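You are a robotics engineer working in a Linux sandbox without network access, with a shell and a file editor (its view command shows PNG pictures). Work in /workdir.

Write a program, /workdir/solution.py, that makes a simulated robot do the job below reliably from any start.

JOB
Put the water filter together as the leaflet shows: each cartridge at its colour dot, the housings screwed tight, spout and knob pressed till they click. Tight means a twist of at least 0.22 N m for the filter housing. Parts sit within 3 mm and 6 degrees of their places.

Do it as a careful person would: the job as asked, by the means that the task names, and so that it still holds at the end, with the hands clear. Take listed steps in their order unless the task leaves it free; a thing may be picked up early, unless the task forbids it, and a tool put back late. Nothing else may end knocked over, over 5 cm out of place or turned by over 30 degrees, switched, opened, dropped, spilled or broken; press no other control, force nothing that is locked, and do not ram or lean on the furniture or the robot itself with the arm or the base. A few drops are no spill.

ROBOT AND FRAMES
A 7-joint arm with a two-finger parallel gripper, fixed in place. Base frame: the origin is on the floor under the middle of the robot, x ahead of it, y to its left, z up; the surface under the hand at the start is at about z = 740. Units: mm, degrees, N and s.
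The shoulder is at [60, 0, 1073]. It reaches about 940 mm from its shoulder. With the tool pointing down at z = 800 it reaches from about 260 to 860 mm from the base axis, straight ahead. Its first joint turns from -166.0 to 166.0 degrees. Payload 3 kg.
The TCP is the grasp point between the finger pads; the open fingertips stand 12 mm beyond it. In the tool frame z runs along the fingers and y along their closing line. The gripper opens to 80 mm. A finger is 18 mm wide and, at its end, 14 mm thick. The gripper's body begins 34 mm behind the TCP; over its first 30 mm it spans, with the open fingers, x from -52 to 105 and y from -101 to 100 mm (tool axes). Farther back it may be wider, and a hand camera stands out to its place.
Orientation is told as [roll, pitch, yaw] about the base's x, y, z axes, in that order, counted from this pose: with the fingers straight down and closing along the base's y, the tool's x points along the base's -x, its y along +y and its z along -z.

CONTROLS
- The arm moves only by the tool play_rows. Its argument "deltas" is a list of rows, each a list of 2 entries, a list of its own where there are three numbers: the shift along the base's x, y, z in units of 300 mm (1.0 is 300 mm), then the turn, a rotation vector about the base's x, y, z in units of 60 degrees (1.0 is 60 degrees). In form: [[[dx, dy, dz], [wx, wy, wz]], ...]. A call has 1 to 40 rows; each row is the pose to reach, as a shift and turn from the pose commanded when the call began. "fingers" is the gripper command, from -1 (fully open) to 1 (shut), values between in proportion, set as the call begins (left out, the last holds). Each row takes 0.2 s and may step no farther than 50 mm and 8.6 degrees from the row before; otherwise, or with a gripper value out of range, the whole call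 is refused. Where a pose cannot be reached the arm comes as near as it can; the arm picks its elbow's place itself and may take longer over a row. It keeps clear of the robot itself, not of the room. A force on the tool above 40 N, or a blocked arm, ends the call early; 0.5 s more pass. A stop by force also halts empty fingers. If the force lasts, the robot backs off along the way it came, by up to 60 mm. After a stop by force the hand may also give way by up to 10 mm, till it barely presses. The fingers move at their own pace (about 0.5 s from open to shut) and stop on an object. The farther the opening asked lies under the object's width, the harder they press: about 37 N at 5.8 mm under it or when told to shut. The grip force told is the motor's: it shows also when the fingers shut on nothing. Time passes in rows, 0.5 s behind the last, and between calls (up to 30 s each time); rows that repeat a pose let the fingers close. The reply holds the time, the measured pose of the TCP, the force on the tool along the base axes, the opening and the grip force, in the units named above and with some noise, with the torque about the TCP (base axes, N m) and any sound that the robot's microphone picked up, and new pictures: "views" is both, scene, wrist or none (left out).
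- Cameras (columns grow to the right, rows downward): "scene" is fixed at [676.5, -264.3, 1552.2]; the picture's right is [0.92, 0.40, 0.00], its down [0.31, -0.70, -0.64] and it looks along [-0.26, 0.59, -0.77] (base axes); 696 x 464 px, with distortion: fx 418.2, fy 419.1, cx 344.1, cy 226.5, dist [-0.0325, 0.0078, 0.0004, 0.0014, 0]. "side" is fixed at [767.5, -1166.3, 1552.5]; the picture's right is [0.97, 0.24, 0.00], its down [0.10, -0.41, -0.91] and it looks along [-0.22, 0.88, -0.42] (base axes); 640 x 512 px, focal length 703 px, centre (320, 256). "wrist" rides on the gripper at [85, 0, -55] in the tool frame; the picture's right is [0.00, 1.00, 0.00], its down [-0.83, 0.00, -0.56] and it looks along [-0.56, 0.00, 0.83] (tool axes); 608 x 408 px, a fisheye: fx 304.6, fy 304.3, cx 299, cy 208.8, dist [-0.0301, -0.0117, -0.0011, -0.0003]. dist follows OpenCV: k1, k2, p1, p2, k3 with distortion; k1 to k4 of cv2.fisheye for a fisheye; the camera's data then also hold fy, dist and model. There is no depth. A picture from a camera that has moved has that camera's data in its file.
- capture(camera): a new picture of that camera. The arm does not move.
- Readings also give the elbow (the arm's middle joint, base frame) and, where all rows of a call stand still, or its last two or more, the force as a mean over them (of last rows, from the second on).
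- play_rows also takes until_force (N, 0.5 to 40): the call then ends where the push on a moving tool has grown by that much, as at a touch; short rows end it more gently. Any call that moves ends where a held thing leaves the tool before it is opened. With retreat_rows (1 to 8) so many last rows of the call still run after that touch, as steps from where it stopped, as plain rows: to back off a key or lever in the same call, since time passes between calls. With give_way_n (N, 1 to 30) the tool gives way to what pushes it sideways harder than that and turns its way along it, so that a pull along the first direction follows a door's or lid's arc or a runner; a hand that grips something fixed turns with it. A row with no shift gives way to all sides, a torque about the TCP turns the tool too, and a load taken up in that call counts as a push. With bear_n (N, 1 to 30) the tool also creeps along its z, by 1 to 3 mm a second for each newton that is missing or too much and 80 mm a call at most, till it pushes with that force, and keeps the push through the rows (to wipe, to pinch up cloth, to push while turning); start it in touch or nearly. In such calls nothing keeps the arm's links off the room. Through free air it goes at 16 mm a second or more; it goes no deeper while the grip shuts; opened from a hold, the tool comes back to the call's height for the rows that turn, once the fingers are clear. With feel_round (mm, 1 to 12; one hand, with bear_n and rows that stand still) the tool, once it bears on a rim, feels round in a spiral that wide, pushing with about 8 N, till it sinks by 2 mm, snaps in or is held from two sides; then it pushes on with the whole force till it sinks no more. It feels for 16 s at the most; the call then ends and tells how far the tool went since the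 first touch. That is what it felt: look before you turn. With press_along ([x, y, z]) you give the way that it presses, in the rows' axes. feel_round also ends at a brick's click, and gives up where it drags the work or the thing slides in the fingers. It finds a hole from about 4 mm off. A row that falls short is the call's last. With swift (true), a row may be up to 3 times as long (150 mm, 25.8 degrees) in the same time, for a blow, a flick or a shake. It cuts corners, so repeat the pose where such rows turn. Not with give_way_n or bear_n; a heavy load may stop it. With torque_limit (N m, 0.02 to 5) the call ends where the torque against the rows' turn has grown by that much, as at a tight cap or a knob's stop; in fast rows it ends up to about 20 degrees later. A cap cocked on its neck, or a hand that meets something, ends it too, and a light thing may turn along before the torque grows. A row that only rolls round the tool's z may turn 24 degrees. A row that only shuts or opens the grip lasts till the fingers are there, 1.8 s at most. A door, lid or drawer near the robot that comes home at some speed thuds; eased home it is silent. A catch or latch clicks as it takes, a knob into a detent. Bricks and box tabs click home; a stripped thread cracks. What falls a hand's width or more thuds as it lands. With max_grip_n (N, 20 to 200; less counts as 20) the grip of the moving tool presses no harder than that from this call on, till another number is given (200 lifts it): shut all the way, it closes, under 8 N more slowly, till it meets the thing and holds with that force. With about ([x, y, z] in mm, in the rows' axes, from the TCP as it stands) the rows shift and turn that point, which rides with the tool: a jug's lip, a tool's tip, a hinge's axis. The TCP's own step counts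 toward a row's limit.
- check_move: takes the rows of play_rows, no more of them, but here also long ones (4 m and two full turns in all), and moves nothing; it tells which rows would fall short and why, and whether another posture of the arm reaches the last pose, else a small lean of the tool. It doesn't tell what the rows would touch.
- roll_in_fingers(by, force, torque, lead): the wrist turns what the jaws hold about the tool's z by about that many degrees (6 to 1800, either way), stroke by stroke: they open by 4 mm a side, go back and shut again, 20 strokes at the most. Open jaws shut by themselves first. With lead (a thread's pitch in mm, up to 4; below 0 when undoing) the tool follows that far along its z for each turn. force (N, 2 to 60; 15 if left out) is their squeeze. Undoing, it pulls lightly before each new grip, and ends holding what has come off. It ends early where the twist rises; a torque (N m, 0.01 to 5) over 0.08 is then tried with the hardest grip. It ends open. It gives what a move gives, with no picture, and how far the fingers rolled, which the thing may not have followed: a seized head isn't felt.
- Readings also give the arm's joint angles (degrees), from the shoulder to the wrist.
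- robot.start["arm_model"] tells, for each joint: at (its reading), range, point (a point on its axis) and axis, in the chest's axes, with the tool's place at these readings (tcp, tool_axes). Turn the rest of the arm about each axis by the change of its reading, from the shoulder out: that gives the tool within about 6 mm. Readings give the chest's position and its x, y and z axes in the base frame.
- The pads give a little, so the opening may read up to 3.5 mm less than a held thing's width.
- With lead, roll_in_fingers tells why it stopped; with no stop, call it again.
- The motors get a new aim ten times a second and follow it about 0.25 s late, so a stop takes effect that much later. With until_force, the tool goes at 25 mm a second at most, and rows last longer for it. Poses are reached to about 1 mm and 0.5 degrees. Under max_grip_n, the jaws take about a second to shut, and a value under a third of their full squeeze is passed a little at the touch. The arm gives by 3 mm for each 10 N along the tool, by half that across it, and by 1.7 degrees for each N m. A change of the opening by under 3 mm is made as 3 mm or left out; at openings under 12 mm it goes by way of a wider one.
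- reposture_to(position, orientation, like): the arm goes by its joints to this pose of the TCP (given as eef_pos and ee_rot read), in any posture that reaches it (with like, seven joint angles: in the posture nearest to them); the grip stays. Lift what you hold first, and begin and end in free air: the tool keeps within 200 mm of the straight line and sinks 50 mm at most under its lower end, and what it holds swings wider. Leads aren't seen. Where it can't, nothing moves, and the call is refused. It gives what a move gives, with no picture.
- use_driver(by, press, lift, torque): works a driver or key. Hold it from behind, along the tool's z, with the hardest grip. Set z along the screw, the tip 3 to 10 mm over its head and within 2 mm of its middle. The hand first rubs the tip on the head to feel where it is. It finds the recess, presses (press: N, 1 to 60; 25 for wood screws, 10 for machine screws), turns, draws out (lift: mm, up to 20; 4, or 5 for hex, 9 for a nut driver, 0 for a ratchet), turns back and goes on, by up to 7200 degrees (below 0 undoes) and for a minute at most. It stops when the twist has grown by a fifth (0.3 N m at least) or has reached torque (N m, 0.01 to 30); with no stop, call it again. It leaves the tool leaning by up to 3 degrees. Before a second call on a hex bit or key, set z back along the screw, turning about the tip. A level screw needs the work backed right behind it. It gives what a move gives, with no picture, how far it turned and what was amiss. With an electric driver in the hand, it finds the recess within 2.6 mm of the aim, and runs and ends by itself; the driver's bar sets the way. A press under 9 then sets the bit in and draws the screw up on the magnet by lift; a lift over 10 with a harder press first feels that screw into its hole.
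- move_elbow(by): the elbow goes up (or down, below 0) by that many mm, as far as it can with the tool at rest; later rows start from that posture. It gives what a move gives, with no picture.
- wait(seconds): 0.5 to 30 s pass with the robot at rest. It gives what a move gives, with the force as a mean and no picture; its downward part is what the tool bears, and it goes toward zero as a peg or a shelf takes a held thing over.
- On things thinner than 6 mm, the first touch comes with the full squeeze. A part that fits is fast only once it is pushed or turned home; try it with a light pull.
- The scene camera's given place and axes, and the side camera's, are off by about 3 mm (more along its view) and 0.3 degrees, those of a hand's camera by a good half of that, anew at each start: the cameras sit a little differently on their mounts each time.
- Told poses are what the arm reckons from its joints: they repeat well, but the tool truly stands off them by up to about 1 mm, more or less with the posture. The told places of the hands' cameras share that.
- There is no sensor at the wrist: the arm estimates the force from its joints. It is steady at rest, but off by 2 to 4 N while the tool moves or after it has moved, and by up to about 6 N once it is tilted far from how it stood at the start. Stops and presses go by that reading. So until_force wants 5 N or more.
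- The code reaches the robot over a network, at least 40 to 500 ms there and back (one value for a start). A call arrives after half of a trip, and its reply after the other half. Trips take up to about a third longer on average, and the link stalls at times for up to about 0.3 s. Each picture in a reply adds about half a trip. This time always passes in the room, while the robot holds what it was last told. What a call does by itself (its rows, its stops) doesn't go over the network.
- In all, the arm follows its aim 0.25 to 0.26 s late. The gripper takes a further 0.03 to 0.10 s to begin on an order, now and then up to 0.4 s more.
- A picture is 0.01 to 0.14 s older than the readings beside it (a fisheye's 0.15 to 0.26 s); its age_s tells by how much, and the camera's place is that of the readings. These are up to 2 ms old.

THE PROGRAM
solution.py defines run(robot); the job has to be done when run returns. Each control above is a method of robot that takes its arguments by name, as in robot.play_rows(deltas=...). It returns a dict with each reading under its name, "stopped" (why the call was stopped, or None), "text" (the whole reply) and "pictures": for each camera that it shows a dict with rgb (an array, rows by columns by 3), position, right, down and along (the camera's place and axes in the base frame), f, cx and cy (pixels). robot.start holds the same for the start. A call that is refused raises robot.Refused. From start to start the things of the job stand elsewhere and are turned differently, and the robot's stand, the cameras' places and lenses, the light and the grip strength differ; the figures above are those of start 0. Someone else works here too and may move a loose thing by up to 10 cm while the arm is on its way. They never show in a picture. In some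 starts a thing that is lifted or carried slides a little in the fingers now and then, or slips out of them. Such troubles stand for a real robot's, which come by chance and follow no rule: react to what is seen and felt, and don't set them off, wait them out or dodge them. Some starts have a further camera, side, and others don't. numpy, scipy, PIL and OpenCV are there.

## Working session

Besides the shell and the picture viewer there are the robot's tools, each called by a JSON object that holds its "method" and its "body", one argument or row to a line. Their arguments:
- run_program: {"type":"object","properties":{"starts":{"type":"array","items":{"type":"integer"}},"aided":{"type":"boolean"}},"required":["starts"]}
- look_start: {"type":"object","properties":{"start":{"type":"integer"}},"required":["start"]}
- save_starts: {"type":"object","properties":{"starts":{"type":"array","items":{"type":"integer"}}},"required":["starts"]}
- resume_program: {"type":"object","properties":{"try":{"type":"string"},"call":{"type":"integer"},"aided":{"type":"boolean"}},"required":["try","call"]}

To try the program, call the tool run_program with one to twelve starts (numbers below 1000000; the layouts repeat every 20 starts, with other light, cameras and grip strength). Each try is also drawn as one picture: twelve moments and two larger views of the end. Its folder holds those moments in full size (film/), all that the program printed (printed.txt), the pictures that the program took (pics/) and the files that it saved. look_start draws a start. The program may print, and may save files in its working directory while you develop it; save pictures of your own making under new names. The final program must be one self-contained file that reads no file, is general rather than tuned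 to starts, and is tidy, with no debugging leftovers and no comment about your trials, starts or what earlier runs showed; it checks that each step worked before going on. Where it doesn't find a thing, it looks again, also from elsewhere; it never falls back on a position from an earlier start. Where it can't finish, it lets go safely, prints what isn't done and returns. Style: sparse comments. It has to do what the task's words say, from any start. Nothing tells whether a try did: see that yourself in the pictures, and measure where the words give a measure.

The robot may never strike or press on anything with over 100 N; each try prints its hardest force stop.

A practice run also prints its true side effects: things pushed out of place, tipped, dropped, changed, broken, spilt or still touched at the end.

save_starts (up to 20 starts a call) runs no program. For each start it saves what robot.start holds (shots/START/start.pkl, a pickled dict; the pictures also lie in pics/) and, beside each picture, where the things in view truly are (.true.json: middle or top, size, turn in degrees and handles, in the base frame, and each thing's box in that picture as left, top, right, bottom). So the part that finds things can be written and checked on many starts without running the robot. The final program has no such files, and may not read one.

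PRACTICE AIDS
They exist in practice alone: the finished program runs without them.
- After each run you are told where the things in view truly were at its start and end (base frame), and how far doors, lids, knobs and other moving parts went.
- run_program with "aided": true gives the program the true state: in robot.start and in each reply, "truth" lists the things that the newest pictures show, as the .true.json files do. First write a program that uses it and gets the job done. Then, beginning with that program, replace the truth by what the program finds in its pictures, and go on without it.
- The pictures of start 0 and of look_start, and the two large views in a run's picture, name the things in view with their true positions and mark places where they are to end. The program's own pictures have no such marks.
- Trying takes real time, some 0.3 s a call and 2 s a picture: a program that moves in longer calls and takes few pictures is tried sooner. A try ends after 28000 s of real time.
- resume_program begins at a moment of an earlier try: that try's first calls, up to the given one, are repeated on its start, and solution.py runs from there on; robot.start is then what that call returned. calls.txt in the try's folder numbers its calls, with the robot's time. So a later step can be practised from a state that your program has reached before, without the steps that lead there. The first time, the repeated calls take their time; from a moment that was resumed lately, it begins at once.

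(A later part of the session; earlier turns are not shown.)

View /workdir/tmp/a.jpg

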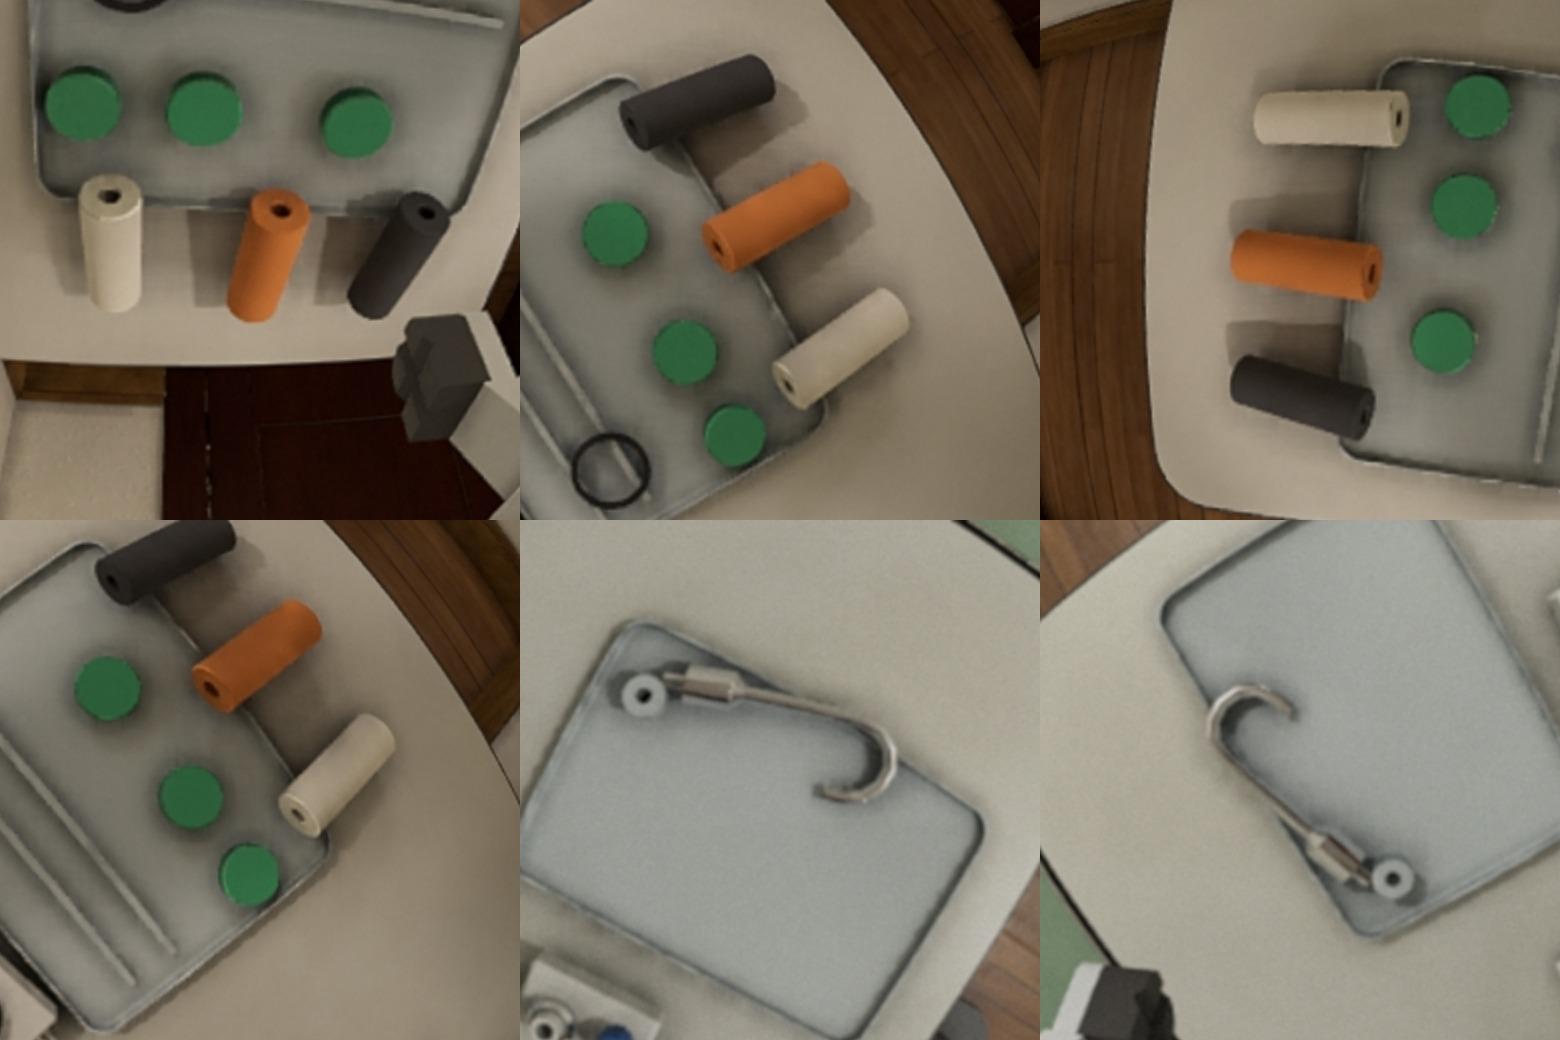

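```bash
cd /workdir; cat mk.sh; cat src/a_geom.py src/b_vision.py
```

```text
#!/bin/sh
cat src/a_geom.py src/b_vision.py src/c_parts.py src/d_arm.py src/e_bench.py src/f_job.py > solution.py
[ "$1" = final ] || cat src/z_dev.py >> solution.py
python -m py_compile solution.py && wc -l solution.py
"""Puts the water filter together in the order of its leaflet."""
from collections import namedtuple
from itertools import permutations

import cv2
import numpy as np
from numpy.linalg import inv, norm
from scipy.ndimage import gaussian_filter1d
from scipy.spatial import ConvexHull
from scipy.spatial.transform import Rotation

UP = np.array([0.0, 0.0, 1.0])


class Trouble(Exception):
    """A step did not work out."""


# ---------------------------------------------------------------- geometry

def pose(p=(0, 0, 0), turn=(0, 0, 0)):
    T = np.eye(4)
    T[:3, :3] = Rotation.from_rotvec(turn, degrees=True).as_matrix()
    T[:3, 3] = p
    return T


def flat(x, y, z, yaw=0.0):
    return pose((x, y, z), (0, 0, yaw))


def tool_pose(p, yaw, lean=0.0):
    """Fingers down; at yaw 0 the camera looks along +x, and a lean tips the hand toward the camera."""
    return flat(*p, yaw) @ pose(turn=(0, 180 - lean, 0))


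def raised(T, dz):
    return pose((0, 0, dz)) @ T


def apply(T, pts):
    return np.asarray(pts, float) @ T[:3, :3].T + T[:3, 3]


def rotvec(T):
    return Rotation.from_matrix(T[:3, :3]).as_rotvec(degrees=True)


def unit(v):
    return v / (norm(v, axis=-1, keepdims=True) + 1e-12)


def wrap(deg):
    return (deg + 180) % 360 - 180


def heading(v):
    return np.degrees(np.arctan2(v[1], v[0]))


def apart(T, U):
    return norm(T[:2, 3] - U[:2, 3])


def circle(r, z, n=48):
    a = np.arange(n) * 2 * np.pi / n
    return np.c_[r * np.cos(a), r * np.sin(a), np.full(n, float(z))]


def grid(xs, ys=(0,), zs=(0,)):
    return np.stack(np.meshgrid(xs, ys, zs), -1).reshape(-1, 3).astype(float)


def square(reach, step):
    line = np.arange(-reach, reach + 1e-6, step)
    return grid(line, line)


class Convex:
    def __init__(self, verts):
        self.verts = np.asarray(verts, float)
        self.planes = np.unique(ConvexHull(self.verts).equations.round(5), axis=0)
        self.mid = self.verts.mean(0)
        self.radius = norm(self.verts - self.mid, axis=1).max()

    def hides(self, eye, pts, grow=0.0):
        """Which lines from the eye to the points pass through this solid."""
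        d = pts - eye
        out = np.zeros(len(pts), bool)
        near = norm(np.cross(unit(d), self.mid - eye), axis=1) < self.radius + grow
        if near.any():
            rate = d[near] @ self.planes[:, :3].T
            rate[np.abs(rate) < 1e-9] = 1e-9
            t = (grow - self.planes[:, 3] - self.planes[:, :3] @ eye) / rate
            enter = np.where(rate < 0, t, 0).max(1)
            out[near] = enter < np.where(rate > 0, t, 1).min(1).clip(max=1)
        return out

    def outline(self, eye, spacing):
        """Points of the silhouette, with tangents and outward directions."""
        along = unit(self.mid - eye)
        u = unit(np.cross(along, (0.3, 0.5, 0.81)))
        d = self.verts - eye
        image = np.c_[d @ u, d @ np.cross(along, u)] / (d @ along)[:, None]
        loop = self.verts[cv2.convexHull((1e3 * image).astype(np.float32), returnPoints=False)[:, 0]]
        loop = np.vstack([loop, loop[:1]])
        s = np.r_[0, np.cumsum(norm(np.diff(loop, axis=0), axis=1))]
        at = np.arange(0, s[-1], spacing)
        pts, ahead, behind = (np.stack([np.interp((at + k) % s[-1], s, c) for c in loop.T], 1) for k in (0, 0.7, -0.7))
        return pts, unit(ahead - behind), unit(pts - self.mid)

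    def column(self):
        """Points round the room that this solid and all beneath it take up."""
        ring = self.outline(self.mid + 3000 * UP, 4)[0] * (1, 1, 0)
        return np.vstack([ring + z * UP for z in np.arange(self.verts[:, 2].max(), 0, -8)])


def lathe(profile, at=(0, 0, 0)):
    return Convex(np.vstack([circle(r, z) for r, z in profile]) + at)


def pipe(a, b, r):
    a, b = np.array(a, float), np.array(b, float)
    ring = Rotation.align_vectors([b - a], [UP])[0].apply(circle(r, 0, 16))
    return Convex(np.vstack([a + ring, b + ring]))


class Shape:
    """Convex solids and round holes (centre, radius, depth), each with the cue that shows its edge."""

    def __init__(self, solids, holes=(), colour=None, spots=(), hollow=False, bulk=None):
        self.solids, self.holes, self.colour, self.spots, self.hollow = solids, holes, colour, spots, hollow
        self.verts = np.vstack([solid.verts for solid, _ in solids])
        self.height = self.verts[:, 2].max()
        self.reach = norm(np.ptp(self.verts, axis=0)) / 2
        self.bulk = np.vstack([solid.column() for solid, _ in solids]) if bulk is None else bulk

    def hides(self, eye, pts, grow=0.0, skip=None):
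        out = np.zeros(len(pts), bool)
        for solid, _ in self.solids:
            if solid is not skip:
                out |= solid.hides(eye, pts, grow)
        return out

    def contour(self, eye, spacing):
        """Visible edges as (cue, points, tangents, directions in which the cue falls)."""
        parts = []
        for solid, cue in self.solids:
            if cue:
                pts, tangent, out = solid.outline(eye, spacing)
                keep = ~self.hides(eye, pts, 0.2, skip=solid)
                parts.append((cue, pts[keep], tangent[keep], out[keep]))
        for centre, r, depth, cue in self.holes:
            radial = circle(1, 0, max(14, int(2 * np.pi * r / spacing)))
            pts = centre + r * radial
            keep = ~self.hides(eye, pts + 0.5 * UP)
            pts[radial @ (eye - centre) < r, 2] -= depth
            parts.append((cue, pts[keep], np.cross(UP, radial)[keep], -radial[keep]))
        return [part for part in parts if len(part[1])]


# ---------------------------------------------------------------- pictures

CUES = {'light': (1 / 3, 1 / 3, 1 / 3), 'dark': (-1 / 3, -1 / 3, -1 / 3), 'orange': (0.7, 0, -0.7),
        'green': (-0.7, 1, -0.3), 'blue': (-1, 0, 1)}
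# Tests on the logarithms of red over green, blue over green, and green over the picture's white.
COLOURS = {'green': lambda r, b, v: (r < -0.4) & (b < -0.12),
           'orange': lambda r, b, v: (r > 0.3) & (b < -0.35) & (v > -1.1),
           'blue': lambda r, b, v: (b - r > 0.2) & (b > 0.05),
           'deep blue': lambda r, b, v: (b - r > 0.55) & (b > 0.25),
           'black': lambda r, b, v: (abs(r) < 0.2) & (abs(b) < 0.2) & (v < -0.62),
           'white': lambda r, b, v: (abs(r) < 0.1) & (abs(b + 0.05) < 0.1) & (v > -0.55),
           'grey': lambda r, b, v: (abs(r) < 0.15) & (abs(b) < 0.15) & (v > -0.75),
           'slate': lambda r, b, v: (b - r > 0.035) & (b - r < 0.25)}


class View:
    """A picture of the hand's fisheye camera, with the tool's pose, and the hand and its load that hide part of it."""

    def __init__(self, pic, tool, hand, load=(), white=None):
        self.told = np.array(pic['position'], float), np.array([pic['right'], pic['down'], pic['along']], float)
        self.eye, self.axes = self.told
        self.tool, self.hand, self.load = tool, hand, load
        self.f = np.array([pic['f'], pic['fy']], float)
        self.c = np.array([pic['cx'], pic['cy']], float)
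        self.dist = np.array(pic['dist'], float)
        rgb = np.asarray(pic['rgb'], np.float32)
        grey = rgb.mean(2)
        lo, hi = np.percentile(grey, (60, 90))
        self.white = np.median(rgb[(grey >= lo) & (grey <= hi)], axis=0)
        tint = self.white if white is None else white * self.white.mean() / white.mean()
        self.rgb = (rgb / tint).astype(np.float32)
        self.size = np.array(grey.shape[::-1])
        self.fields = {}

    def mounted(self, error):
        """Corrects the camera's place by a shift and a turn in the tool's axes."""
        R = self.tool[:3, :3]
        self.eye = self.told[0] + R @ error[:3]
        self.axes = self.told[1] @ (R @ pose(turn=error[3:6])[:3, :3] @ R.T).T
        return self

    def project(self, pts):
        q = (pts - self.eye) @ self.axes.T
        r = np.hypot(q[..., 0], q[..., 1]) + 1e-9
        t = np.minimum(np.arctan2(r, q[..., 2]), 1.5)
        t2, k = t * t, self.dist
        s = t * (1 + t2 * (k[0] + t2 * (k[1] + t2 * (k[2] + t2 * k[3])))) / r
        return q[..., :2] * s[..., None] * self.f + self.c

    def inside(self, px, margin=3):
        framed = ((px > margin) & (px < self.size - 1 - margin)).all(-1)
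        return framed & (norm(px - self.c, axis=-1) < 0.49 * self.size[0] - margin)

    def visible(self, pts, others=()):
        ok = self.inside(self.project(pts))
        for shape, T in [(self.hand, self.tool), *self.load, *others]:
            if ok.any() and not shape.hollow:
                back = inv(T)
                ok[ok] = ~shape.hides(apply(back, self.eye), apply(back, pts[ok] + 2.5 * unit(self.eye - pts[ok])), 0.5)
        return ok

    def sample(self, px, image=None):
        px = np.asarray(px, np.float32)
        rows = px.reshape(-1, px.shape[-2], 2)
        out = cv2.remap(self.rgb if image is None else image, rows[..., 0], rows[..., 1], cv2.INTER_LINEAR)
        return out.reshape(*px.shape[:-1], -1)

    def tones(self, pts):
        r, g, b = np.moveaxis(np.log(self.sample(self.project(pts)) + 0.01), -1, 0)
        return r - g, b - g, g

    def field(self, cue, blur):
        """The direction in which a cue falls, saturated; for 'any', an edge's doubled angle."""
        if (cue, blur) not in self.fields:
            soft = cv2.GaussianBlur(np.log(self.rgb + 0.15), (0, 0), blur)
            dy, dx = np.array(np.gradient(soft, axis=(0, 1))) * -blur
            if cue == 'any':
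                xx, xy, yy = (dx * dx).mean(2), (dx * dy).mean(2), (dy * dy).mean(2)
                field = np.dstack([xx - yy, 2 * xy]) / (xx + yy + 0.012 ** 2)[..., None]
            else:
                field = np.dstack([dx @ CUES[cue], dy @ CUES[cue]])
                field /= np.sqrt((field ** 2).sum(2, keepdims=True) + 0.012 ** 2)
            self.fields[cue, blur] = field.astype(np.float32)
        return self.fields[cue, blur]

    def scale(self, p):
        """Pixels to the millimetre at a point."""
        return self.f[0] / norm(p - self.eye)

    def trace(self, shape, T, spacing, others):
        """A shape's visible edges as (cue, share of all its edges, own points, pixels, tangents, normals)."""
        parts = shape.contour(apply(inv(T), self.eye), spacing)
        count = sum(len(part[1]) for part in parts)
        for cue, local, tangent, out in parts:
            keep = self.visible(apply(T, local), others)
            if keep.any():
                px, ahead, outside = (self.project(apply(T, (local + 0.1 * d)[keep])) for d in (0, tangent, out))
                t = unit(ahead - px)
                n = t[:, ::-1] * (1, -1)
                yield cue, 1 / count, local[keep], px, t, n * np.sign(((outside - px) * n).sum(1, keepdims=True))


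def edges(view, shape, T, reach, others=()):
    """For each visible point of a shape the best edge within reach (px): point, edge pixel, normal, weight."""
    found = [(np.zeros((0, 3)), np.zeros((0, 2)), np.zeros((0, 2)), np.zeros(0))]
    steps = np.arange(-reach - 2.5, reach + 2.51, 0.5)
    s = steps[4:-4]
    for cue, _, local, px, t, n in view.trace(shape, T, np.clip(3 / view.scale(T[:3, 3]), 1.2, 5), others):
        line = px[:, None] + steps[:, None] * n[:, None]
        colour = sum(view.sample(line + k * t[:, None]) for k in (-1, 0, 1)) / 3
        slope = -2 * gaussian_filter1d(colour, 1.3, axis=1, order=1)[:, 4:-4]
        g = norm(slope, axis=2) / 1.7 if cue == 'any' else slope @ np.array(CUES[cue])
        peak = (g[:, 1:-1] >= g[:, :-2]) & (g[:, 1:-1] > g[:, 2:])
        merit = np.where(peak, np.sqrt(g[:, 1:-1].clip(0)) * np.exp(-0.5 * (s[1:-1] / reach) ** 2), 0)
        i, row = merit.argmax(1) + 1, np.arange(len(px))
        a, b, c = g[row, i - 1], g[row, i], g[row, i + 1]
        offset = s[i] + np.clip(0.25 * (a - c) / np.minimum(a - 2 * b + c, -1e-9), -0.5, 0.5)
        found.append((local, px + offset[:, None] * n, n, (merit.max(1) > 0) * np.clip((b - 0.008) / 0.03, 0, 1)))
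    return [np.concatenate(column) for column in zip(*found)]


def align(state, shape, sigma, reaches, others=()):
    """Finds the x, of prior width sigma, for which state(x) = (views, pose) lays a shape on its edges.

    Also gives the share of the outline that then has an edge."""
    sigma = np.array(sigma, float)
    x, free = np.zeros(len(sigma)), np.flatnonzero(sigma)
    prior = 1 / sigma[free] ** 2

    def misfit(x):
        views, T = state(x)
        return np.concatenate([((v.project(apply(T, pts)) - px) * n).sum(1) for v, (pts, px, n, _) in zip(views, seen)])

    for reach in reaches:
        views, T = state(x)
        seen = [edges(v, shape, T, reach, others) for v in views]
        weight = np.concatenate([found[3] for found in seen])
        if len(weight) < 10:
            return 0 * x, 0.0
        for _ in range(4):
            r = misfit(x)
            J = np.stack([(misfit(x + 0.01 * np.eye(len(x))[k]) - r) / 0.01 for k in free], 1)
            w = weight / (1 + (3 * r / reach) ** 2) / max(1.0, reach / 3) ** 2
            x[free] -= np.linalg.solve(J.T @ (w[:, None] * J) + np.diag(prior), J.T @ (w * r) + prior * x[free])
    return x, float(np.mean(weight * (np.abs(misfit(x)) < 1.2)))


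def fit(views, shape, T, sigma, others=(), pivot=(0, 0, 0), reaches=(5, 3, 2, 1.5)):
    """Refines a pose by shifts and turns in its own axes."""
    before, after = T @ pose(pivot), inv(pose(pivot))
    x, support = align(lambda x: (views, before @ pose(x[:3], x[3:]) @ after), shape, sigma, reaches, others)
    return before @ pose(x[:3], x[3:]) @ after, support


def likeness(views, shape, T, shifts, blur, others=()):
    """How well outline and colour agree with the pictures (up to 1), at T moved by each shift."""
    paint = np.ones(len(shifts))
    if shape.colour:
        spots = apply(T, shape.spots) + shifts[:, None]
        right = [COLOURS[shape.colour](*v.tones(spots)) for v in views]
        if np.any(right, axis=0).mean(1).max() < 0.3:
            return 0 * paint
        seen = np.array([v.visible(spots.reshape(-1, 3), others).reshape(spots.shape[:2]) for v in views])
        paint = np.clip((seen & right).mean(2).sum(0) / np.maximum(seen.mean(2).sum(0), 0.3) / 0.6, 0, 1)
    total, weight = np.zeros((2, len(shifts)))
    for view in views:
        for cue, share, local, _, _, n in view.trace(shape, T, shape.reach / 9, others):
            if cue == 'any':
                n = np.c_[n[:, 0] ** 2 - n[:, 1] ** 2, 2 * n[:, 0] * n[:, 1]]
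            px = view.project(apply(T, local) + shifts[:, None])
            ok = view.inside(px)
            total += share * (ok * (view.sample(px, view.field(cue, blur)) * n).sum(2)).sum(1)
            weight += share * ok.sum(1)
    return paint * total / np.maximum(weight, 0.5)


def search(views, shape, places, turns=(np.eye(4),), blur=1.5, others=()):
    """Ranks the poses that the places and turns give, best first, as (likeness, pose)."""
    cells = np.unique((places - places.min(0)) // max(40, shape.reach), axis=0, return_inverse=True)[1].ravel()
    found = []
    for cell in range(cells.max() + 1):
        group = places[cells == cell]
        middle = group.mean(0)
        for turn in turns:
            scores = likeness(views, shape, pose(middle) @ turn, group - middle, blur, others)
            found.append((scores.max(), pose(group[scores.argmax()]) @ turn))
    return sorted(found, key=lambda hit: -hit[0])


def yaws(middle, reach, step):
    return [flat(0, 0, 0, middle + d) for d in np.arange(-reach, reach + 1e-6, step)]


def attitude(T):
    return pose(turn=rotvec(T))
```

```bash
cd /workdir; cat src/c_parts.py src/d_arm.py
```

```text
# ---------------------------------------------------------------- the kit

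TABLE = 740.0
TRAY_FLOOR, TRAY_RIM, RAIL_LINE = 4.0, 12.0, -51.0
HOLDER = (105.0, -52.0, 6.0)
# Places on the filter's base: from the middle of its foot, x along it, y to its back.
SLAB, NECK_TOP, BOSS_TOP, STEM_TOP = 30.0, 44.0, 52.0, 42.0
NECKS = ((-125.0, 0.0), (-35.0, 0.0), (55.0, 0.0))
BOSS, STEM = (135.1, 20.25), (143.1, -26.65)
DOTS = [(x - 35, -50, 15) for x, _ in NECKS]


def cartridge(cue, colour):
    body = lathe([(17.5, 0), (18.5, 1), (18.5, 98.5), (17, 100)])
    return Shape([(body, cue)], [((0, 0, 100), 6.0, 0, 'light')], colour, circle(12, 100, 5))


def tray(length, width, rails=()):
    corners = square(1, 2) * (length / 2 - 16, width / 2 - 16, 0)
    rim, wall = (Convex(np.vstack([c + circle(r, z - d, 16) for c in corners for d in (0, 1)]))
                 for r, z in ((16, TRAY_RIM), (11, TRAY_RIM - 1.5)))
    bars = [(Convex(grid((-124, 124), (y - 3, y + 3), (TRAY_RIM - 0.5, TRAY_RIM))), 'light') for y in rails]
    bulk = np.vstack([solid.column() for solid in (rim, wall, *(bar for bar, _ in bars))])
    spots = square(1, 2 / 3) * (length / 2 - 18, width / 2 - 18, 0) + TRAY_FLOOR * UP
    return Shape([(Convex(rim.verts - UP), 'blue'), *bars], (), 'slate', spots, hollow=True, bulk=bulk)


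GOOSENECK = [(0, 0, 54), *[(27 - 27 * np.cos(a), 0, 131 + 27 * np.sin(a)) for a in np.linspace(0, np.pi, 7)], (54, 0, 114)]
SHEET = grid(np.linspace(-205, 205, 30), np.linspace(0, 1, 30)) @ [(1, 0, 0), (0, 134, 274), (0, 0, 0)]
SHAPES = {
    'seal': Shape([(lathe([(27.5, 0), (28, 0.5), (28, 3.5), (27.5, 4)]), 'dark')], [((0, 0, 4), 24, 4, 'dark')],
                  'black', circle(26, 3, 8), hollow=True),
    'sediment cartridge': cartridge('any', 'white'),
    'carbon cartridge': cartridge('dark', 'black'),
    'mineral cartridge': cartridge('orange', 'orange'),
    'cap': Shape([(lathe([(21.6, 0), (21.6, 10.6), (20.1, 12.2)]), 'green')], (), 'green', circle(13, 12, 5)),
    'housing': Shape([(lathe([(28.4, 0), (28.4, 18)]), 'blue'), (lathe([(27.3, 17), (26.6, 117), (21.5, 122.5)]), 'any')],
                     (), 'blue', circle(14, 122, 5)),
    'knob': Shape([(lathe([(12.4, 0), (12.4, 17.5), (11.2, 19)]), 'blue')], (), 'deep blue', circle(6, 19, 5)),
    'trim ring': Shape([(lathe([(18, 0), (18, 7.8), (14.4, 12)]), None)],
                       [((0, 0, 12), 11.6, 0, 'light'), ((0, 0, 12), 14.4, 0, 'any'), ((0, 0, 7.8), 18, 0, 'any')]),
    'spout': Shape([(lathe([(13, 16), (13, 46), (5, 54)]), 'any'),
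                    *[(pipe(a, b, 5), 'any') for a, b in zip(GOOSENECK, GOOSENECK[1:])]]),
    'cartridge tray': tray(288, 228, (RAIL_LINE - 18, RAIL_LINE + 18)),
    'housing tray': tray(288, 197),
    'leaflet': Shape([(Convex(np.vstack([SHEET, SHEET + (0, 1, 0)])), 'any')], hollow=True, bulk=SHEET),
}
RIMS = {'cartridge tray': tray(288, 228), 'housing tray': SHAPES['housing tray']}
CARTRIDGES = ('sediment cartridge', 'carbon cartridge', 'mineral cartridge')
PACKED = {'cartridge tray': (*CARTRIDGES, 'cap', 'seal'), 'housing tray': ('housing', 'spout', 'knob', 'trim ring')}

# width between the pads, opening on the way down, grip point and lean in the part's axes,
# heights of its foot where it meets its seat, where it is surely in and where it is home, least likeness that counts
Part = namedtuple('Part', 'count width opening grip lean entry inside home sure')
PARTS = {
    'seal': Part(3, 4.5, 16, (0, 26, 11), 0, NECK_TOP, NECK_TOP, SLAB, 0.55),
    **{kind: Part(1, 36.5, 52, (0, 0, 85), 0, 54, 42, SLAB, 0.55) for kind in CARTRIDGES},
    'cap': Part(3, 43, 52, (0, 0, 15), 0, 130, 127.5, 121, 0.6),
    'housing': Part(3, 54.5, 67, (0, 0, 108), 0, 133, 42, 34, 0.5),
    'knob': Part(1, 25.2, 35, (0, 0, 16), 0, STEM_TOP, 39, 30.5, 0.6),
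    'trim ring': Part(1, 35, 44, (0, 0, 15), 8, BOSS_TOP, 48, SLAB, 0.5),
    'spout': Part(1, 10.1, 26, (1.8, 0, 138), 15, BOSS_TOP, 48, 36, 0.35),
}
THREAD_START = 40.0


def assembly(fitted):
    """The filter's base with the parts (kind, pose on the base) that are on it."""
    def taken(xy, *kinds):
        return any(kind in kinds and norm(T[:2, 3] - xy) < 10 for kind, T in fitted)

    solids = [(Convex(grid((-170, 170), (-50, 50), (0, SLAB - 0.5))), None),
              (lathe([(11, SLAB), (11, BOSS_TOP)], (*BOSS, 0)), None)]
    solids += [(lathe([(23, SLAB), (23, NECK_TOP)], (*xy, 0)), None) for xy in NECKS]
    holes = [((*xy, NECK_TOP), 19.9, 0, 'light') for xy in NECKS if not taken(xy, 'housing', *CARTRIDGES)]
    if not taken(BOSS, 'spout'):
        holes.append(((*BOSS, BOSS_TOP), 6.4, 0, 'light'))
    if not taken(STEM, 'knob'):
        solids.append((lathe([(3.4, SLAB), (3.4, STEM_TOP - 1.5), (2.2, STEM_TOP)], (*STEM, 0)), 'orange'))
    for kind, T in fitted:
        if kind == 'housing' or not taken(T[:2, 3], 'housing'):
            firm = kind in ('seal', 'housing', 'knob')
            solids += [(Convex(apply(T, solid.verts)), cue if firm else None) for solid, cue in SHAPES[kind].solids]
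    return Shape(solids, holes)


def hand_boxes(gap):
    """The fingers, the body, the camera and the wrist as (low corner, high corner) in the tool's axes."""
    g = gap / 2
    boxes = [((-w, w), sorted((s * g, s * (g + t))), zs) for s in (1, -1) for w, t, zs in ((9, 14, (-12, 12)), (12, 28, (-34, -12)))]
    boxes += [((-31, 31), (-101, 101), (-105, -34)), ((-52, -30), (-21, 21), (-80, -38)),
              ((30, 105), (-25, 25), (-85, -34)), ((-52, 52), (-52, 52), (-300, -105))]
    return np.array(boxes, float).transpose(0, 2, 1)


def hand_shape(gap):
    return Shape([(Convex(grid(*(box + [[-0.7], [0.7]]).T)), None) for box in hand_boxes(gap)[:5]], bulk=())


# ---------------------------------------------------------------- the arm

SHOULDER = np.array([60.0, 0.0, 1073.0])
TRAVEL = 1000.0
STILL = ((0, 0, 0), (0, 0, 0))


def roll_needed(T):
    """The last joint's angle at a pose, with the elbow upright."""
    return wrap(heading(T[:3, 3] - SHOULDER) - heading(T[:3, 1]) + 135) - 45


def overreach(T):
    """By how much the wrist would be too far from the shoulder."""
    flange = T[:3, 3] - 207 * T[:3, 2] - SHOULDER
    return norm(flange - 88 * unit(flange - (flange @ T[:3, 2]) * T[:3, 2])) - 703


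def within_reach(T):
    while overreach(T) > 0:
        T = pose(5 * unit((SHOULDER - T[:3, 3]) * (1, 1, 0))) @ T
    return T


def at_height(T, z):
    return raised(T, z - T[2, 3])


class Arm:
    def __init__(self, robot):
        self.robot, self.reply = robot, robot.start
        self.clicked = False

    @property
    def pose(self):
        turn = Rotation.from_euler('xyz', self.reply['ee_rot'], degrees=True).as_rotvec(degrees=True)
        return pose(self.reply['eef_pos'], turn) @ pose(turn=(0, 180, 0))

    @property
    def gap(self):
        return self.reply['finger_gap']

    @property
    def roll(self):
        return self.reply['joint angles'][6]

    def rows(self, steps, gap=None, **options):
        """Plays (shift, turn) steps, in mm and degrees from where the tool is; tells whether they all ran."""
        if gap is not None:
            options['fingers'] = 1 - gap / 40
        deltas = [[(np.array(d) / 300).tolist(), (np.array(w) / 60).tolist()] for d, w in steps]
        try:
            self.reply = self.robot.play_rows(deltas=deltas, **options)
        except self.robot.Refused as refusal:
            raise Trouble(f'a move was refused ({refusal})')
        self.clicked |= any(sound in str(self.reply.get('heard')) for sound in ('snap', 'click'))
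        if 'left the tool' in str(self.reply['stopped']):
            raise Trouble('the part slipped out of the fingers')
        return not self.reply['stopped']

    def fingers(self, gap):
        self.rows([STILL] * (6 if gap == 0 else 3), gap=gap, max_grip_n=60)

    def move(self, goal, step=45, spin=0.0, **options):
        """A straight move with eased ends; spin is the part of the turn that is made about the vertical."""
        start = self.pose
        shift = goal[:3, 3] - start[:3, 3]
        rest = rotvec(flat(0, 0, 0, -spin) @ goal @ inv(start))
        count = int(np.ceil(max(norm(shift) / step, (abs(spin) + norm(rest)) / 8, 1)))
        speed = np.r_[0.33, 0.67, np.ones(count - 2), 0.67, 0.33] if count > 2 else np.ones(count)
        shares = np.cumsum(speed) / speed.sum()
        for part in np.array_split(shares, np.ceil(max(len(shares) / 38, abs(spin) / 150))):
            now = self.pose
            steps = [(start[:3, 3] + s * shift - now[:3, 3],
                      rotvec(flat(0, 0, 0, s * spin) @ pose(turn=s * rest) @ start @ inv(now))) for s in part]
            if not self.rows(steps + steps[-1:], **options):
                return False
        return True

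    def rise(self, z):
        return z - self.pose[2, 3] < 3 or self.move(within_reach(at_height(self.pose, z)), step=35)

    def swing(self, goal, **options):
        """A move that turns the way that the wrist allows."""
        now = self.pose
        spin = heading(goal[:3, 1]) - heading(now[:3, 1])
        wanted = wrap(heading(goal[:3, 3] - SHOULDER) - heading(now[:3, 3] - SHOULDER)) + self.roll - roll_needed(goal)
        if not self.move(goal, spin=wanted + wrap(spin - wanted), **options):
            raise Trouble('a move was cut short')

    def travel(self, goal, **options):
        """Up, then across above everything."""
        if not self.rise(min(goal[2, 3], TRAVEL + 70)):
            raise Trouble('the way up was cut short')
        self.swing(goal, **options)

    def feel(self, goal, step=20, force=8, **options):
        """A slow move that ends at a touch; tells whether it got there."""
        for _ in range(4):
            before = self.pose[:3, 3]
            if self.move(goal, step, until_force=force, **options):
                return True
            if norm(self.pose[:3, 3] - before) < 2:
                break
        return norm(self.pose[:3, 3] - goal[:3, 3]) < 1

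    def descend(self, goal, **options):
        if not self.feel(goal, **options):
            raise Trouble('the hand met something on the way down')

    def settle(self, goal, tip=(0, 0, 0)):
        """Takes out the small error that a move leaves at a point of the tool."""
        for _ in range(4):
            error = (apply(goal, tip) - apply(self.pose, tip)) * (1, 1, 0)
            if norm(error) > 0.35:
                self.rows([(0.6 * error, (0, 0, 0))] * 2)

    def press(self, force, rows=7, **options):
        self.rows([STILL] * rows, bear_n=force, press_along=[0, 0, -1], **options)

    def push(self, z, most, click=False):
        """Bears down, harder only while nothing gives, till the tool rests at z or the part clicks; gives its height."""
        force = 6
        while force <= most and not (click and self.clicked):
            before = self.pose[2, 3]
            self.press(force)
            if before - self.pose[2, 3] < 0.6:
                if force > 12 and not click and self.pose[2, 3] - z < 1.5:
                    break
                force += 4
        lowest = self.pose[2, 3]
        self.press(1, rows=4)
        return lowest

    def twist(self, angle, rate, **options):
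        """Turns clockwise; tells whether the twist limit ended it."""
        count = int(np.ceil(abs(angle) / rate))
        steps = [((0, 0, 0), (0, 0, -angle * k / count)) for k in range(1, count + 1)]
        return not self.rows(steps + steps[-1:], **options)

    def nudge(self, angle):
        """Turns a little clockwise and tells the twist that it then holds at rest."""
        self.rows([((0, 0, 0), (0, 0, -angle))] * 5)
        return self.reply['moment'][2]
```

```bash
cd /workdir; cat src/e_bench.py
```

```text
# ---------------------------------------------------------------- what stands where

UPRIGHT = (2, 2, 0.3, 0, 0, 0)
TURNABLE = (2, 2, 0, 0, 0, 2)


class Bench:
    """Finds the things on the table and keeps track of them."""

    def __init__(self, arm):
        self.arm = arm
        self.white, self.mount = None, np.zeros(6)
        self.base, self.fitted, self.model = None, [], assembly([])
        self.fixed, self.loose = {}, {kind: [] for kind in PARTS}
        self.middle = {}
        self.in_hand, self.held = None, None

    def look(self):
        arm = self.arm
        arm.rows([STILL], views='wrist')
        load = [(SHAPES[self.in_hand], arm.pose @ self.held)] if self.in_hand else []
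        return View(arm.reply['pictures']['wrist'], arm.pose, hand_shape(arm.gap), load, self.white).mounted(self.mount)

    def overlook(self, point, roll=0):
        """A picture from high over a point, with the camera facing nearly straight down."""
        yaw = heading(point - SHOULDER) - roll
        tool = tool_pose(apply(flat(*point[:2], 0, yaw), (25, 0, 1075)), yaw, -20)
        self.arm.travel(within_reach(tool), gap=None if self.in_hand else 80)
        return self.look()

    def add(self, kind, T):
        self.fitted.append((kind, inv(self.base) @ T))
        self.model = assembly(self.fitted)

    def missing(self, kind):
        return PARTS[kind].count - sum(kind == other for other, _ in self.fitted)

    def others(self, skip=None):
        things = [(SHAPES[kind], T) for kind, poses in self.loose.items() for T in poses]
        things += [(SHAPES[kind], T) for kind, T in self.fixed.items()]
        things += [] if self.base is None else [(self.model, self.base)]
        return [(shape, T) for shape, T in things if T is not skip]

    def grounded(self, places, kind):
        """Puts places on the surface that a part would stand on there."""
        places = places * (1, 1, 0) + TABLE * UP
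        for name in PACKED:
            local = np.abs(apply(inv(self.fixed[name]), places))
            places[(local[:, :2] < SHAPES[name].verts[:, :2].max(0)).all(1), 2] = TABLE + TRAY_FLOOR
        if kind == 'seal':
            local = np.abs(apply(inv(self.fixed['cartridge tray']), places) - (0, RAIL_LINE, 0))
            places[(local[:, :2] < (124, 17)).all(1), 2] = TABLE + TRAY_RIM
        places[(np.abs(apply(inv(self.base), places))[:, :2] < (170, 50)).all(1), 2] = TABLE + SLAB
        return places

    def survey(self):
        views = self.sweep()
        self.white = np.median([view.white for view in views], axis=0)
        self.calibrate()
        for view in views:
            view.mounted(self.mount)
        places = apply(self.base, square(170, 7) + (60, 200, 0))
        turns = yaws(heading(self.base[:, 0]), 36, 3)
        self.fixed['leaflet'] = self.best(views, SHAPES['leaflet'], places, turns, 3)[1]
        for name in PACKED:
            self.find_tray(name, views)
        for name in reversed(PACKED):
            self.scan(name)

    def sweep(self):
        """Looks over the whole table for the two trays and the base between them."""
        places = square(860, 5) + (*SHOULDER[:2], TABLE + TRAY_FLOOR)
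        places = places[(abs(norm((places - SHOULDER)[:, :2], axis=1) - 540) < 320) & (places[:, 0] > -150)]
        views = []
        for bearings, radius in (((55, 15, -25), 515), ((-45, -5, 35, 75), 580)):
            views += [self.overlook(apply(flat(*SHOULDER, bearing), (radius, 0, 0))) for bearing in bearings]
            hits = {name: self.distinct(search(views, SHAPES[kind], places), 3, PARTS[kind].sure)
                    for name, kind in (('cartridge tray', 'cap'), ('housing tray', 'housing'))}
            if all(hits.values()):
                self.middle = {name: np.mean([T[:3, 3] for _, T in found], 0) for name, found in hits.items()}
                left, right = self.middle.values()
                turns = [turn for flip in (0, 180) for turn in yaws(heading(right - left) + flip, 42, 3)]
                return views + self.find_base((left + right) / 2 - TRAY_FLOOR * UP, turns)
        raise Trouble('the trays of parts were not found')

    @staticmethod
    def best(views, shape, places, turns, blur, others=()):
        score, T = search(views, shape, places, turns, blur, others)[0]
        return score, fit(views, shape, T, TURNABLE, others)[0]

    @staticmethod
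    def distinct(hits, count, least):
        kept = []
        for score, T in hits:
            if score > least and len(kept) < count and all(apart(T, U) > 20 for _, U in kept):
                kept.append((score, T))
        return kept

    def calibrate(self):
        """Views of the base from several sides tell how the camera sits on the hand; one of them shows the dots."""
        views = []
        for z, turns in ((TRAVEL, (90, 0, -90)), (875, (-90, 0, 90))):
            for turn in turns:
                tool = self.base @ tool_pose((-20, -40 * (turn == 0), z - TABLE), 90 + turn)
                if views and self.arm.pose[2, 3] > z + 10:
                    self.arm.descend(tool)
                else:
                    self.arm.travel(tool)
                views.append(self.look())

        def state(x):
            return [view.mounted(x[:6]) for view in views], self.base @ flat(x[6], x[7], 0, x[8])

        x, support = align(state, self.model, (2, 2, 2, 0.3, 0.3, 0.3, 5, 5, 2), (10, 6, 4, 3, 2, 1.5))
        if support < 0.6:
            raise Trouble('the views of the base do not agree')
        self.mount, self.base = x[:6], state(x)[1]
        r, b, v = (tone.mean(1) for tone in views[4].tones(np.array([apply(self.base, dot + grid((-2, 0, 2))) for dot in DOTS])))
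        merit = {'sediment cartridge': v, 'carbon cartridge': -v, 'mineral cartridge': 2 * (r - b)}
        self.order = max(permutations(CARTRIDGES), key=lambda order: sum(merit[kind][k] for k, kind in enumerate(order)))

    def find_tray(self, name, views):
        places = self.middle[name] * (1, 1, 0) + TABLE * UP + square(120, 6)
        turns = yaws(heading(self.fixed[name][:, 0]), 32, 4) if name in self.fixed else yaws(0, 90, 3)
        T = self.best(views, RIMS[name], places, turns, 3)[1]
        ends = [attitude(T) @ flat(0, 0, 0, flip) for flip in (0, 180)]
        self.fixed[name] = self.best(views, SHAPES[name], T[:3, 3] + square(3, 1), ends, 1.5)[1]
        self.middle[name] = self.fixed[name][:3, 3]

    def scan(self, name, spot=None):
        """Looks for all that is left of a tray's parts, on it, round it and round a further spot."""
        spots = [self.middle[name]] + ([] if spot is None else [spot])
        views = []
        for rolls in ((0, -90), (70, -150)):
            views += [self.overlook(point, roll) for point in spots for roll in rolls]
            self.find_tray(name, views)
            places = np.unique(np.vstack([point // 3 * 3 * (1, 1, 0) + square(240, 3) for point in spots]), axis=0)
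            self.loose.update({kind: [] for kind in PACKED[name]})
            for kind in PACKED[name]:
                if self.missing(kind):
                    self.loose[kind] = self.find(kind, views, places)
            if all(len(self.loose[kind]) == self.missing(kind) for kind in PACKED[name]):
                return

    def find(self, kind, views, places):
        shape, part, others = SHAPES[kind], PARTS[kind], self.others()
        if kind == 'spout':
            holders = [apply(self.fixed['housing tray'] @ flat(0, 0, 0, flip), HOLDER) for flip in (0, 180)]
            score, T = self.best(views, shape, np.vstack([p + square(6, 2) for p in holders]), yaws(0, 180, 6), 1.5, others)
            return [T] if score > part.sure else []
        rated = []
        for score, T in self.distinct(search(views, shape, self.grounded(places, kind), others=others), 10, part.sure - 0.1):
            T, support = fit(views, shape, T, UPRIGHT, others, reaches=(3, 2, 1.5))
            neighbours = [U for poses in self.loose.values() for U in poses] + [self.base @ U for _, U in self.fitted]
            if support > 0.4 and all(apart(T, U) > 25 for U in neighbours):
                rated.append(((likeness(views, shape, T, np.zeros((1, 3)), 1.5, others)[0] + support) / 2, T))
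        return [T for _, T in self.distinct(sorted(rated, key=lambda hit: -hit[0]), self.missing(kind), part.sure)]

    def refind(self, view, kind, T, reach=4):
        """The exact pose of a part that stands about where it stood, else None."""
        shape, others = SHAPES[kind], self.others(T)
        step = min(1.5, 2 / view.scale(T[:3, 3] + shape.height * UP))
        score, U = search([view], shape, T[:3, 3] + square(reach, step), [attitude(T)], 2, others)[0]
        if score < PARTS[kind].sure:
            return None
        return fit([view], shape, U, TURNABLE if kind == 'spout' else UPRIGHT, others)[0]

    def unchanged(self, view):
        """Whether the loose parts that show well near the hand are still in their places."""
        for kind, poses in self.loose.items():
            for T in poses:
                if apart(T, view.tool) < 200 and view.visible(apply(T, SHAPES[kind].verts[::3]), self.others(T)).mean() > 0.8:
                    if self.refind(view, kind, T) is None:
                        return False
        return True

    def follow_base(self, view, xy):
        """Refines the base's pose round one of its seats; tells whether it is still about where it was."""
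        others = self.others(self.base)
        turns = [turn @ flat(-xy[0], -xy[1], 0) for turn in yaws(heading(self.base[:, 0]), 1, 1)]
        score, T = search([view], self.model, apply(self.base, (*xy, 0)) + square(4, 1), turns, 2, others)[0]
        T, support = fit([view], self.model, T, (2, 2, 0, 0, 0, 0.5), others, pivot=(*xy, 0))
        if score > 0.25 and support > 0.5:
            self.base = T
        return self.base is T

    def measure_held(self, view):
        """Follows the held part as it slides or swings between the pads."""
        shape, view.load = SHAPES[self.in_hand], ()
        turns = [attitude(view.tool) @ pose(turn=(0, swing, 0)) @ self.held for swing in range(-12, 13, 2)]
        places = apply(view.tool, grid(np.arange(-6, 6.1, 1), (0,), np.arange(-4, 14.1, 1)))
        starts = (view.tool @ self.held, search([view], shape, places, turns, 2.5)[0][1])
        sigma = (1.5, 1, 1.5, 0.5, 1, 0.5 * (self.in_hand == 'spout'))
        fits = [fit([view], shape, T, sigma, pivot=inv(self.held)[:3, 3]) for T in starts]
        T, support = fits[int(fits[1][1] > fits[0][1] + 0.15)]
        if support < 0.4:
            raise Trouble(f'the {self.in_hand} does not sit well in the fingers')
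        self.held, view.load = inv(view.tool) @ T, [(shape, T)]

    def find_base(self, point=None, turns=None):
        if point is None:
            point, turns = self.base[:3, 3], yaws(heading(self.base[:, 0]), 45, 3)
        views = []
        for roll in (0, -70, 70):
            views.append(self.overlook(point, roll))
            score, T = self.best(views, self.model, point + square(156, 6), turns, 2.5)
            if score > 0.8 - 0.1 * len(views) and views[-1].visible(apply(T, self.model.verts[:8] + 2 * SLAB * UP)).mean() > 0.7:
                self.base = T
                return views
        raise Trouble('the base was not found')

    def roomiest(self, tools, gap, skip=None):
        """Of some poses of the tool the one that keeps the hand best clear of everything, with an easy wrist."""
        points = np.vstack([apply(T, shape.bulk) for shape, T in self.others(skip)])
        points = points[norm(points[:, :2] - tools[0][:2, 3], axis=1) < 220]
        low, high = hand_boxes(gap).transpose(1, 0, 2)[:, :, None]

        def cost(tool):
            local = apply(inv(tool), points)
            out = np.maximum(low - local, local - high)
            room = (norm(out.clip(0), axis=2) + out.max(2).clip(max=0)).min(1, initial=100)
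            roll = roll_needed(tool)
            awkward = 0.05 * (roll / 90) ** 2 + max(0, abs(roll + 45) - 135) + max(0, overreach(tool))
            return np.exp(-room / 4).sum() + awkward

        return min(tools, key=cost)
```

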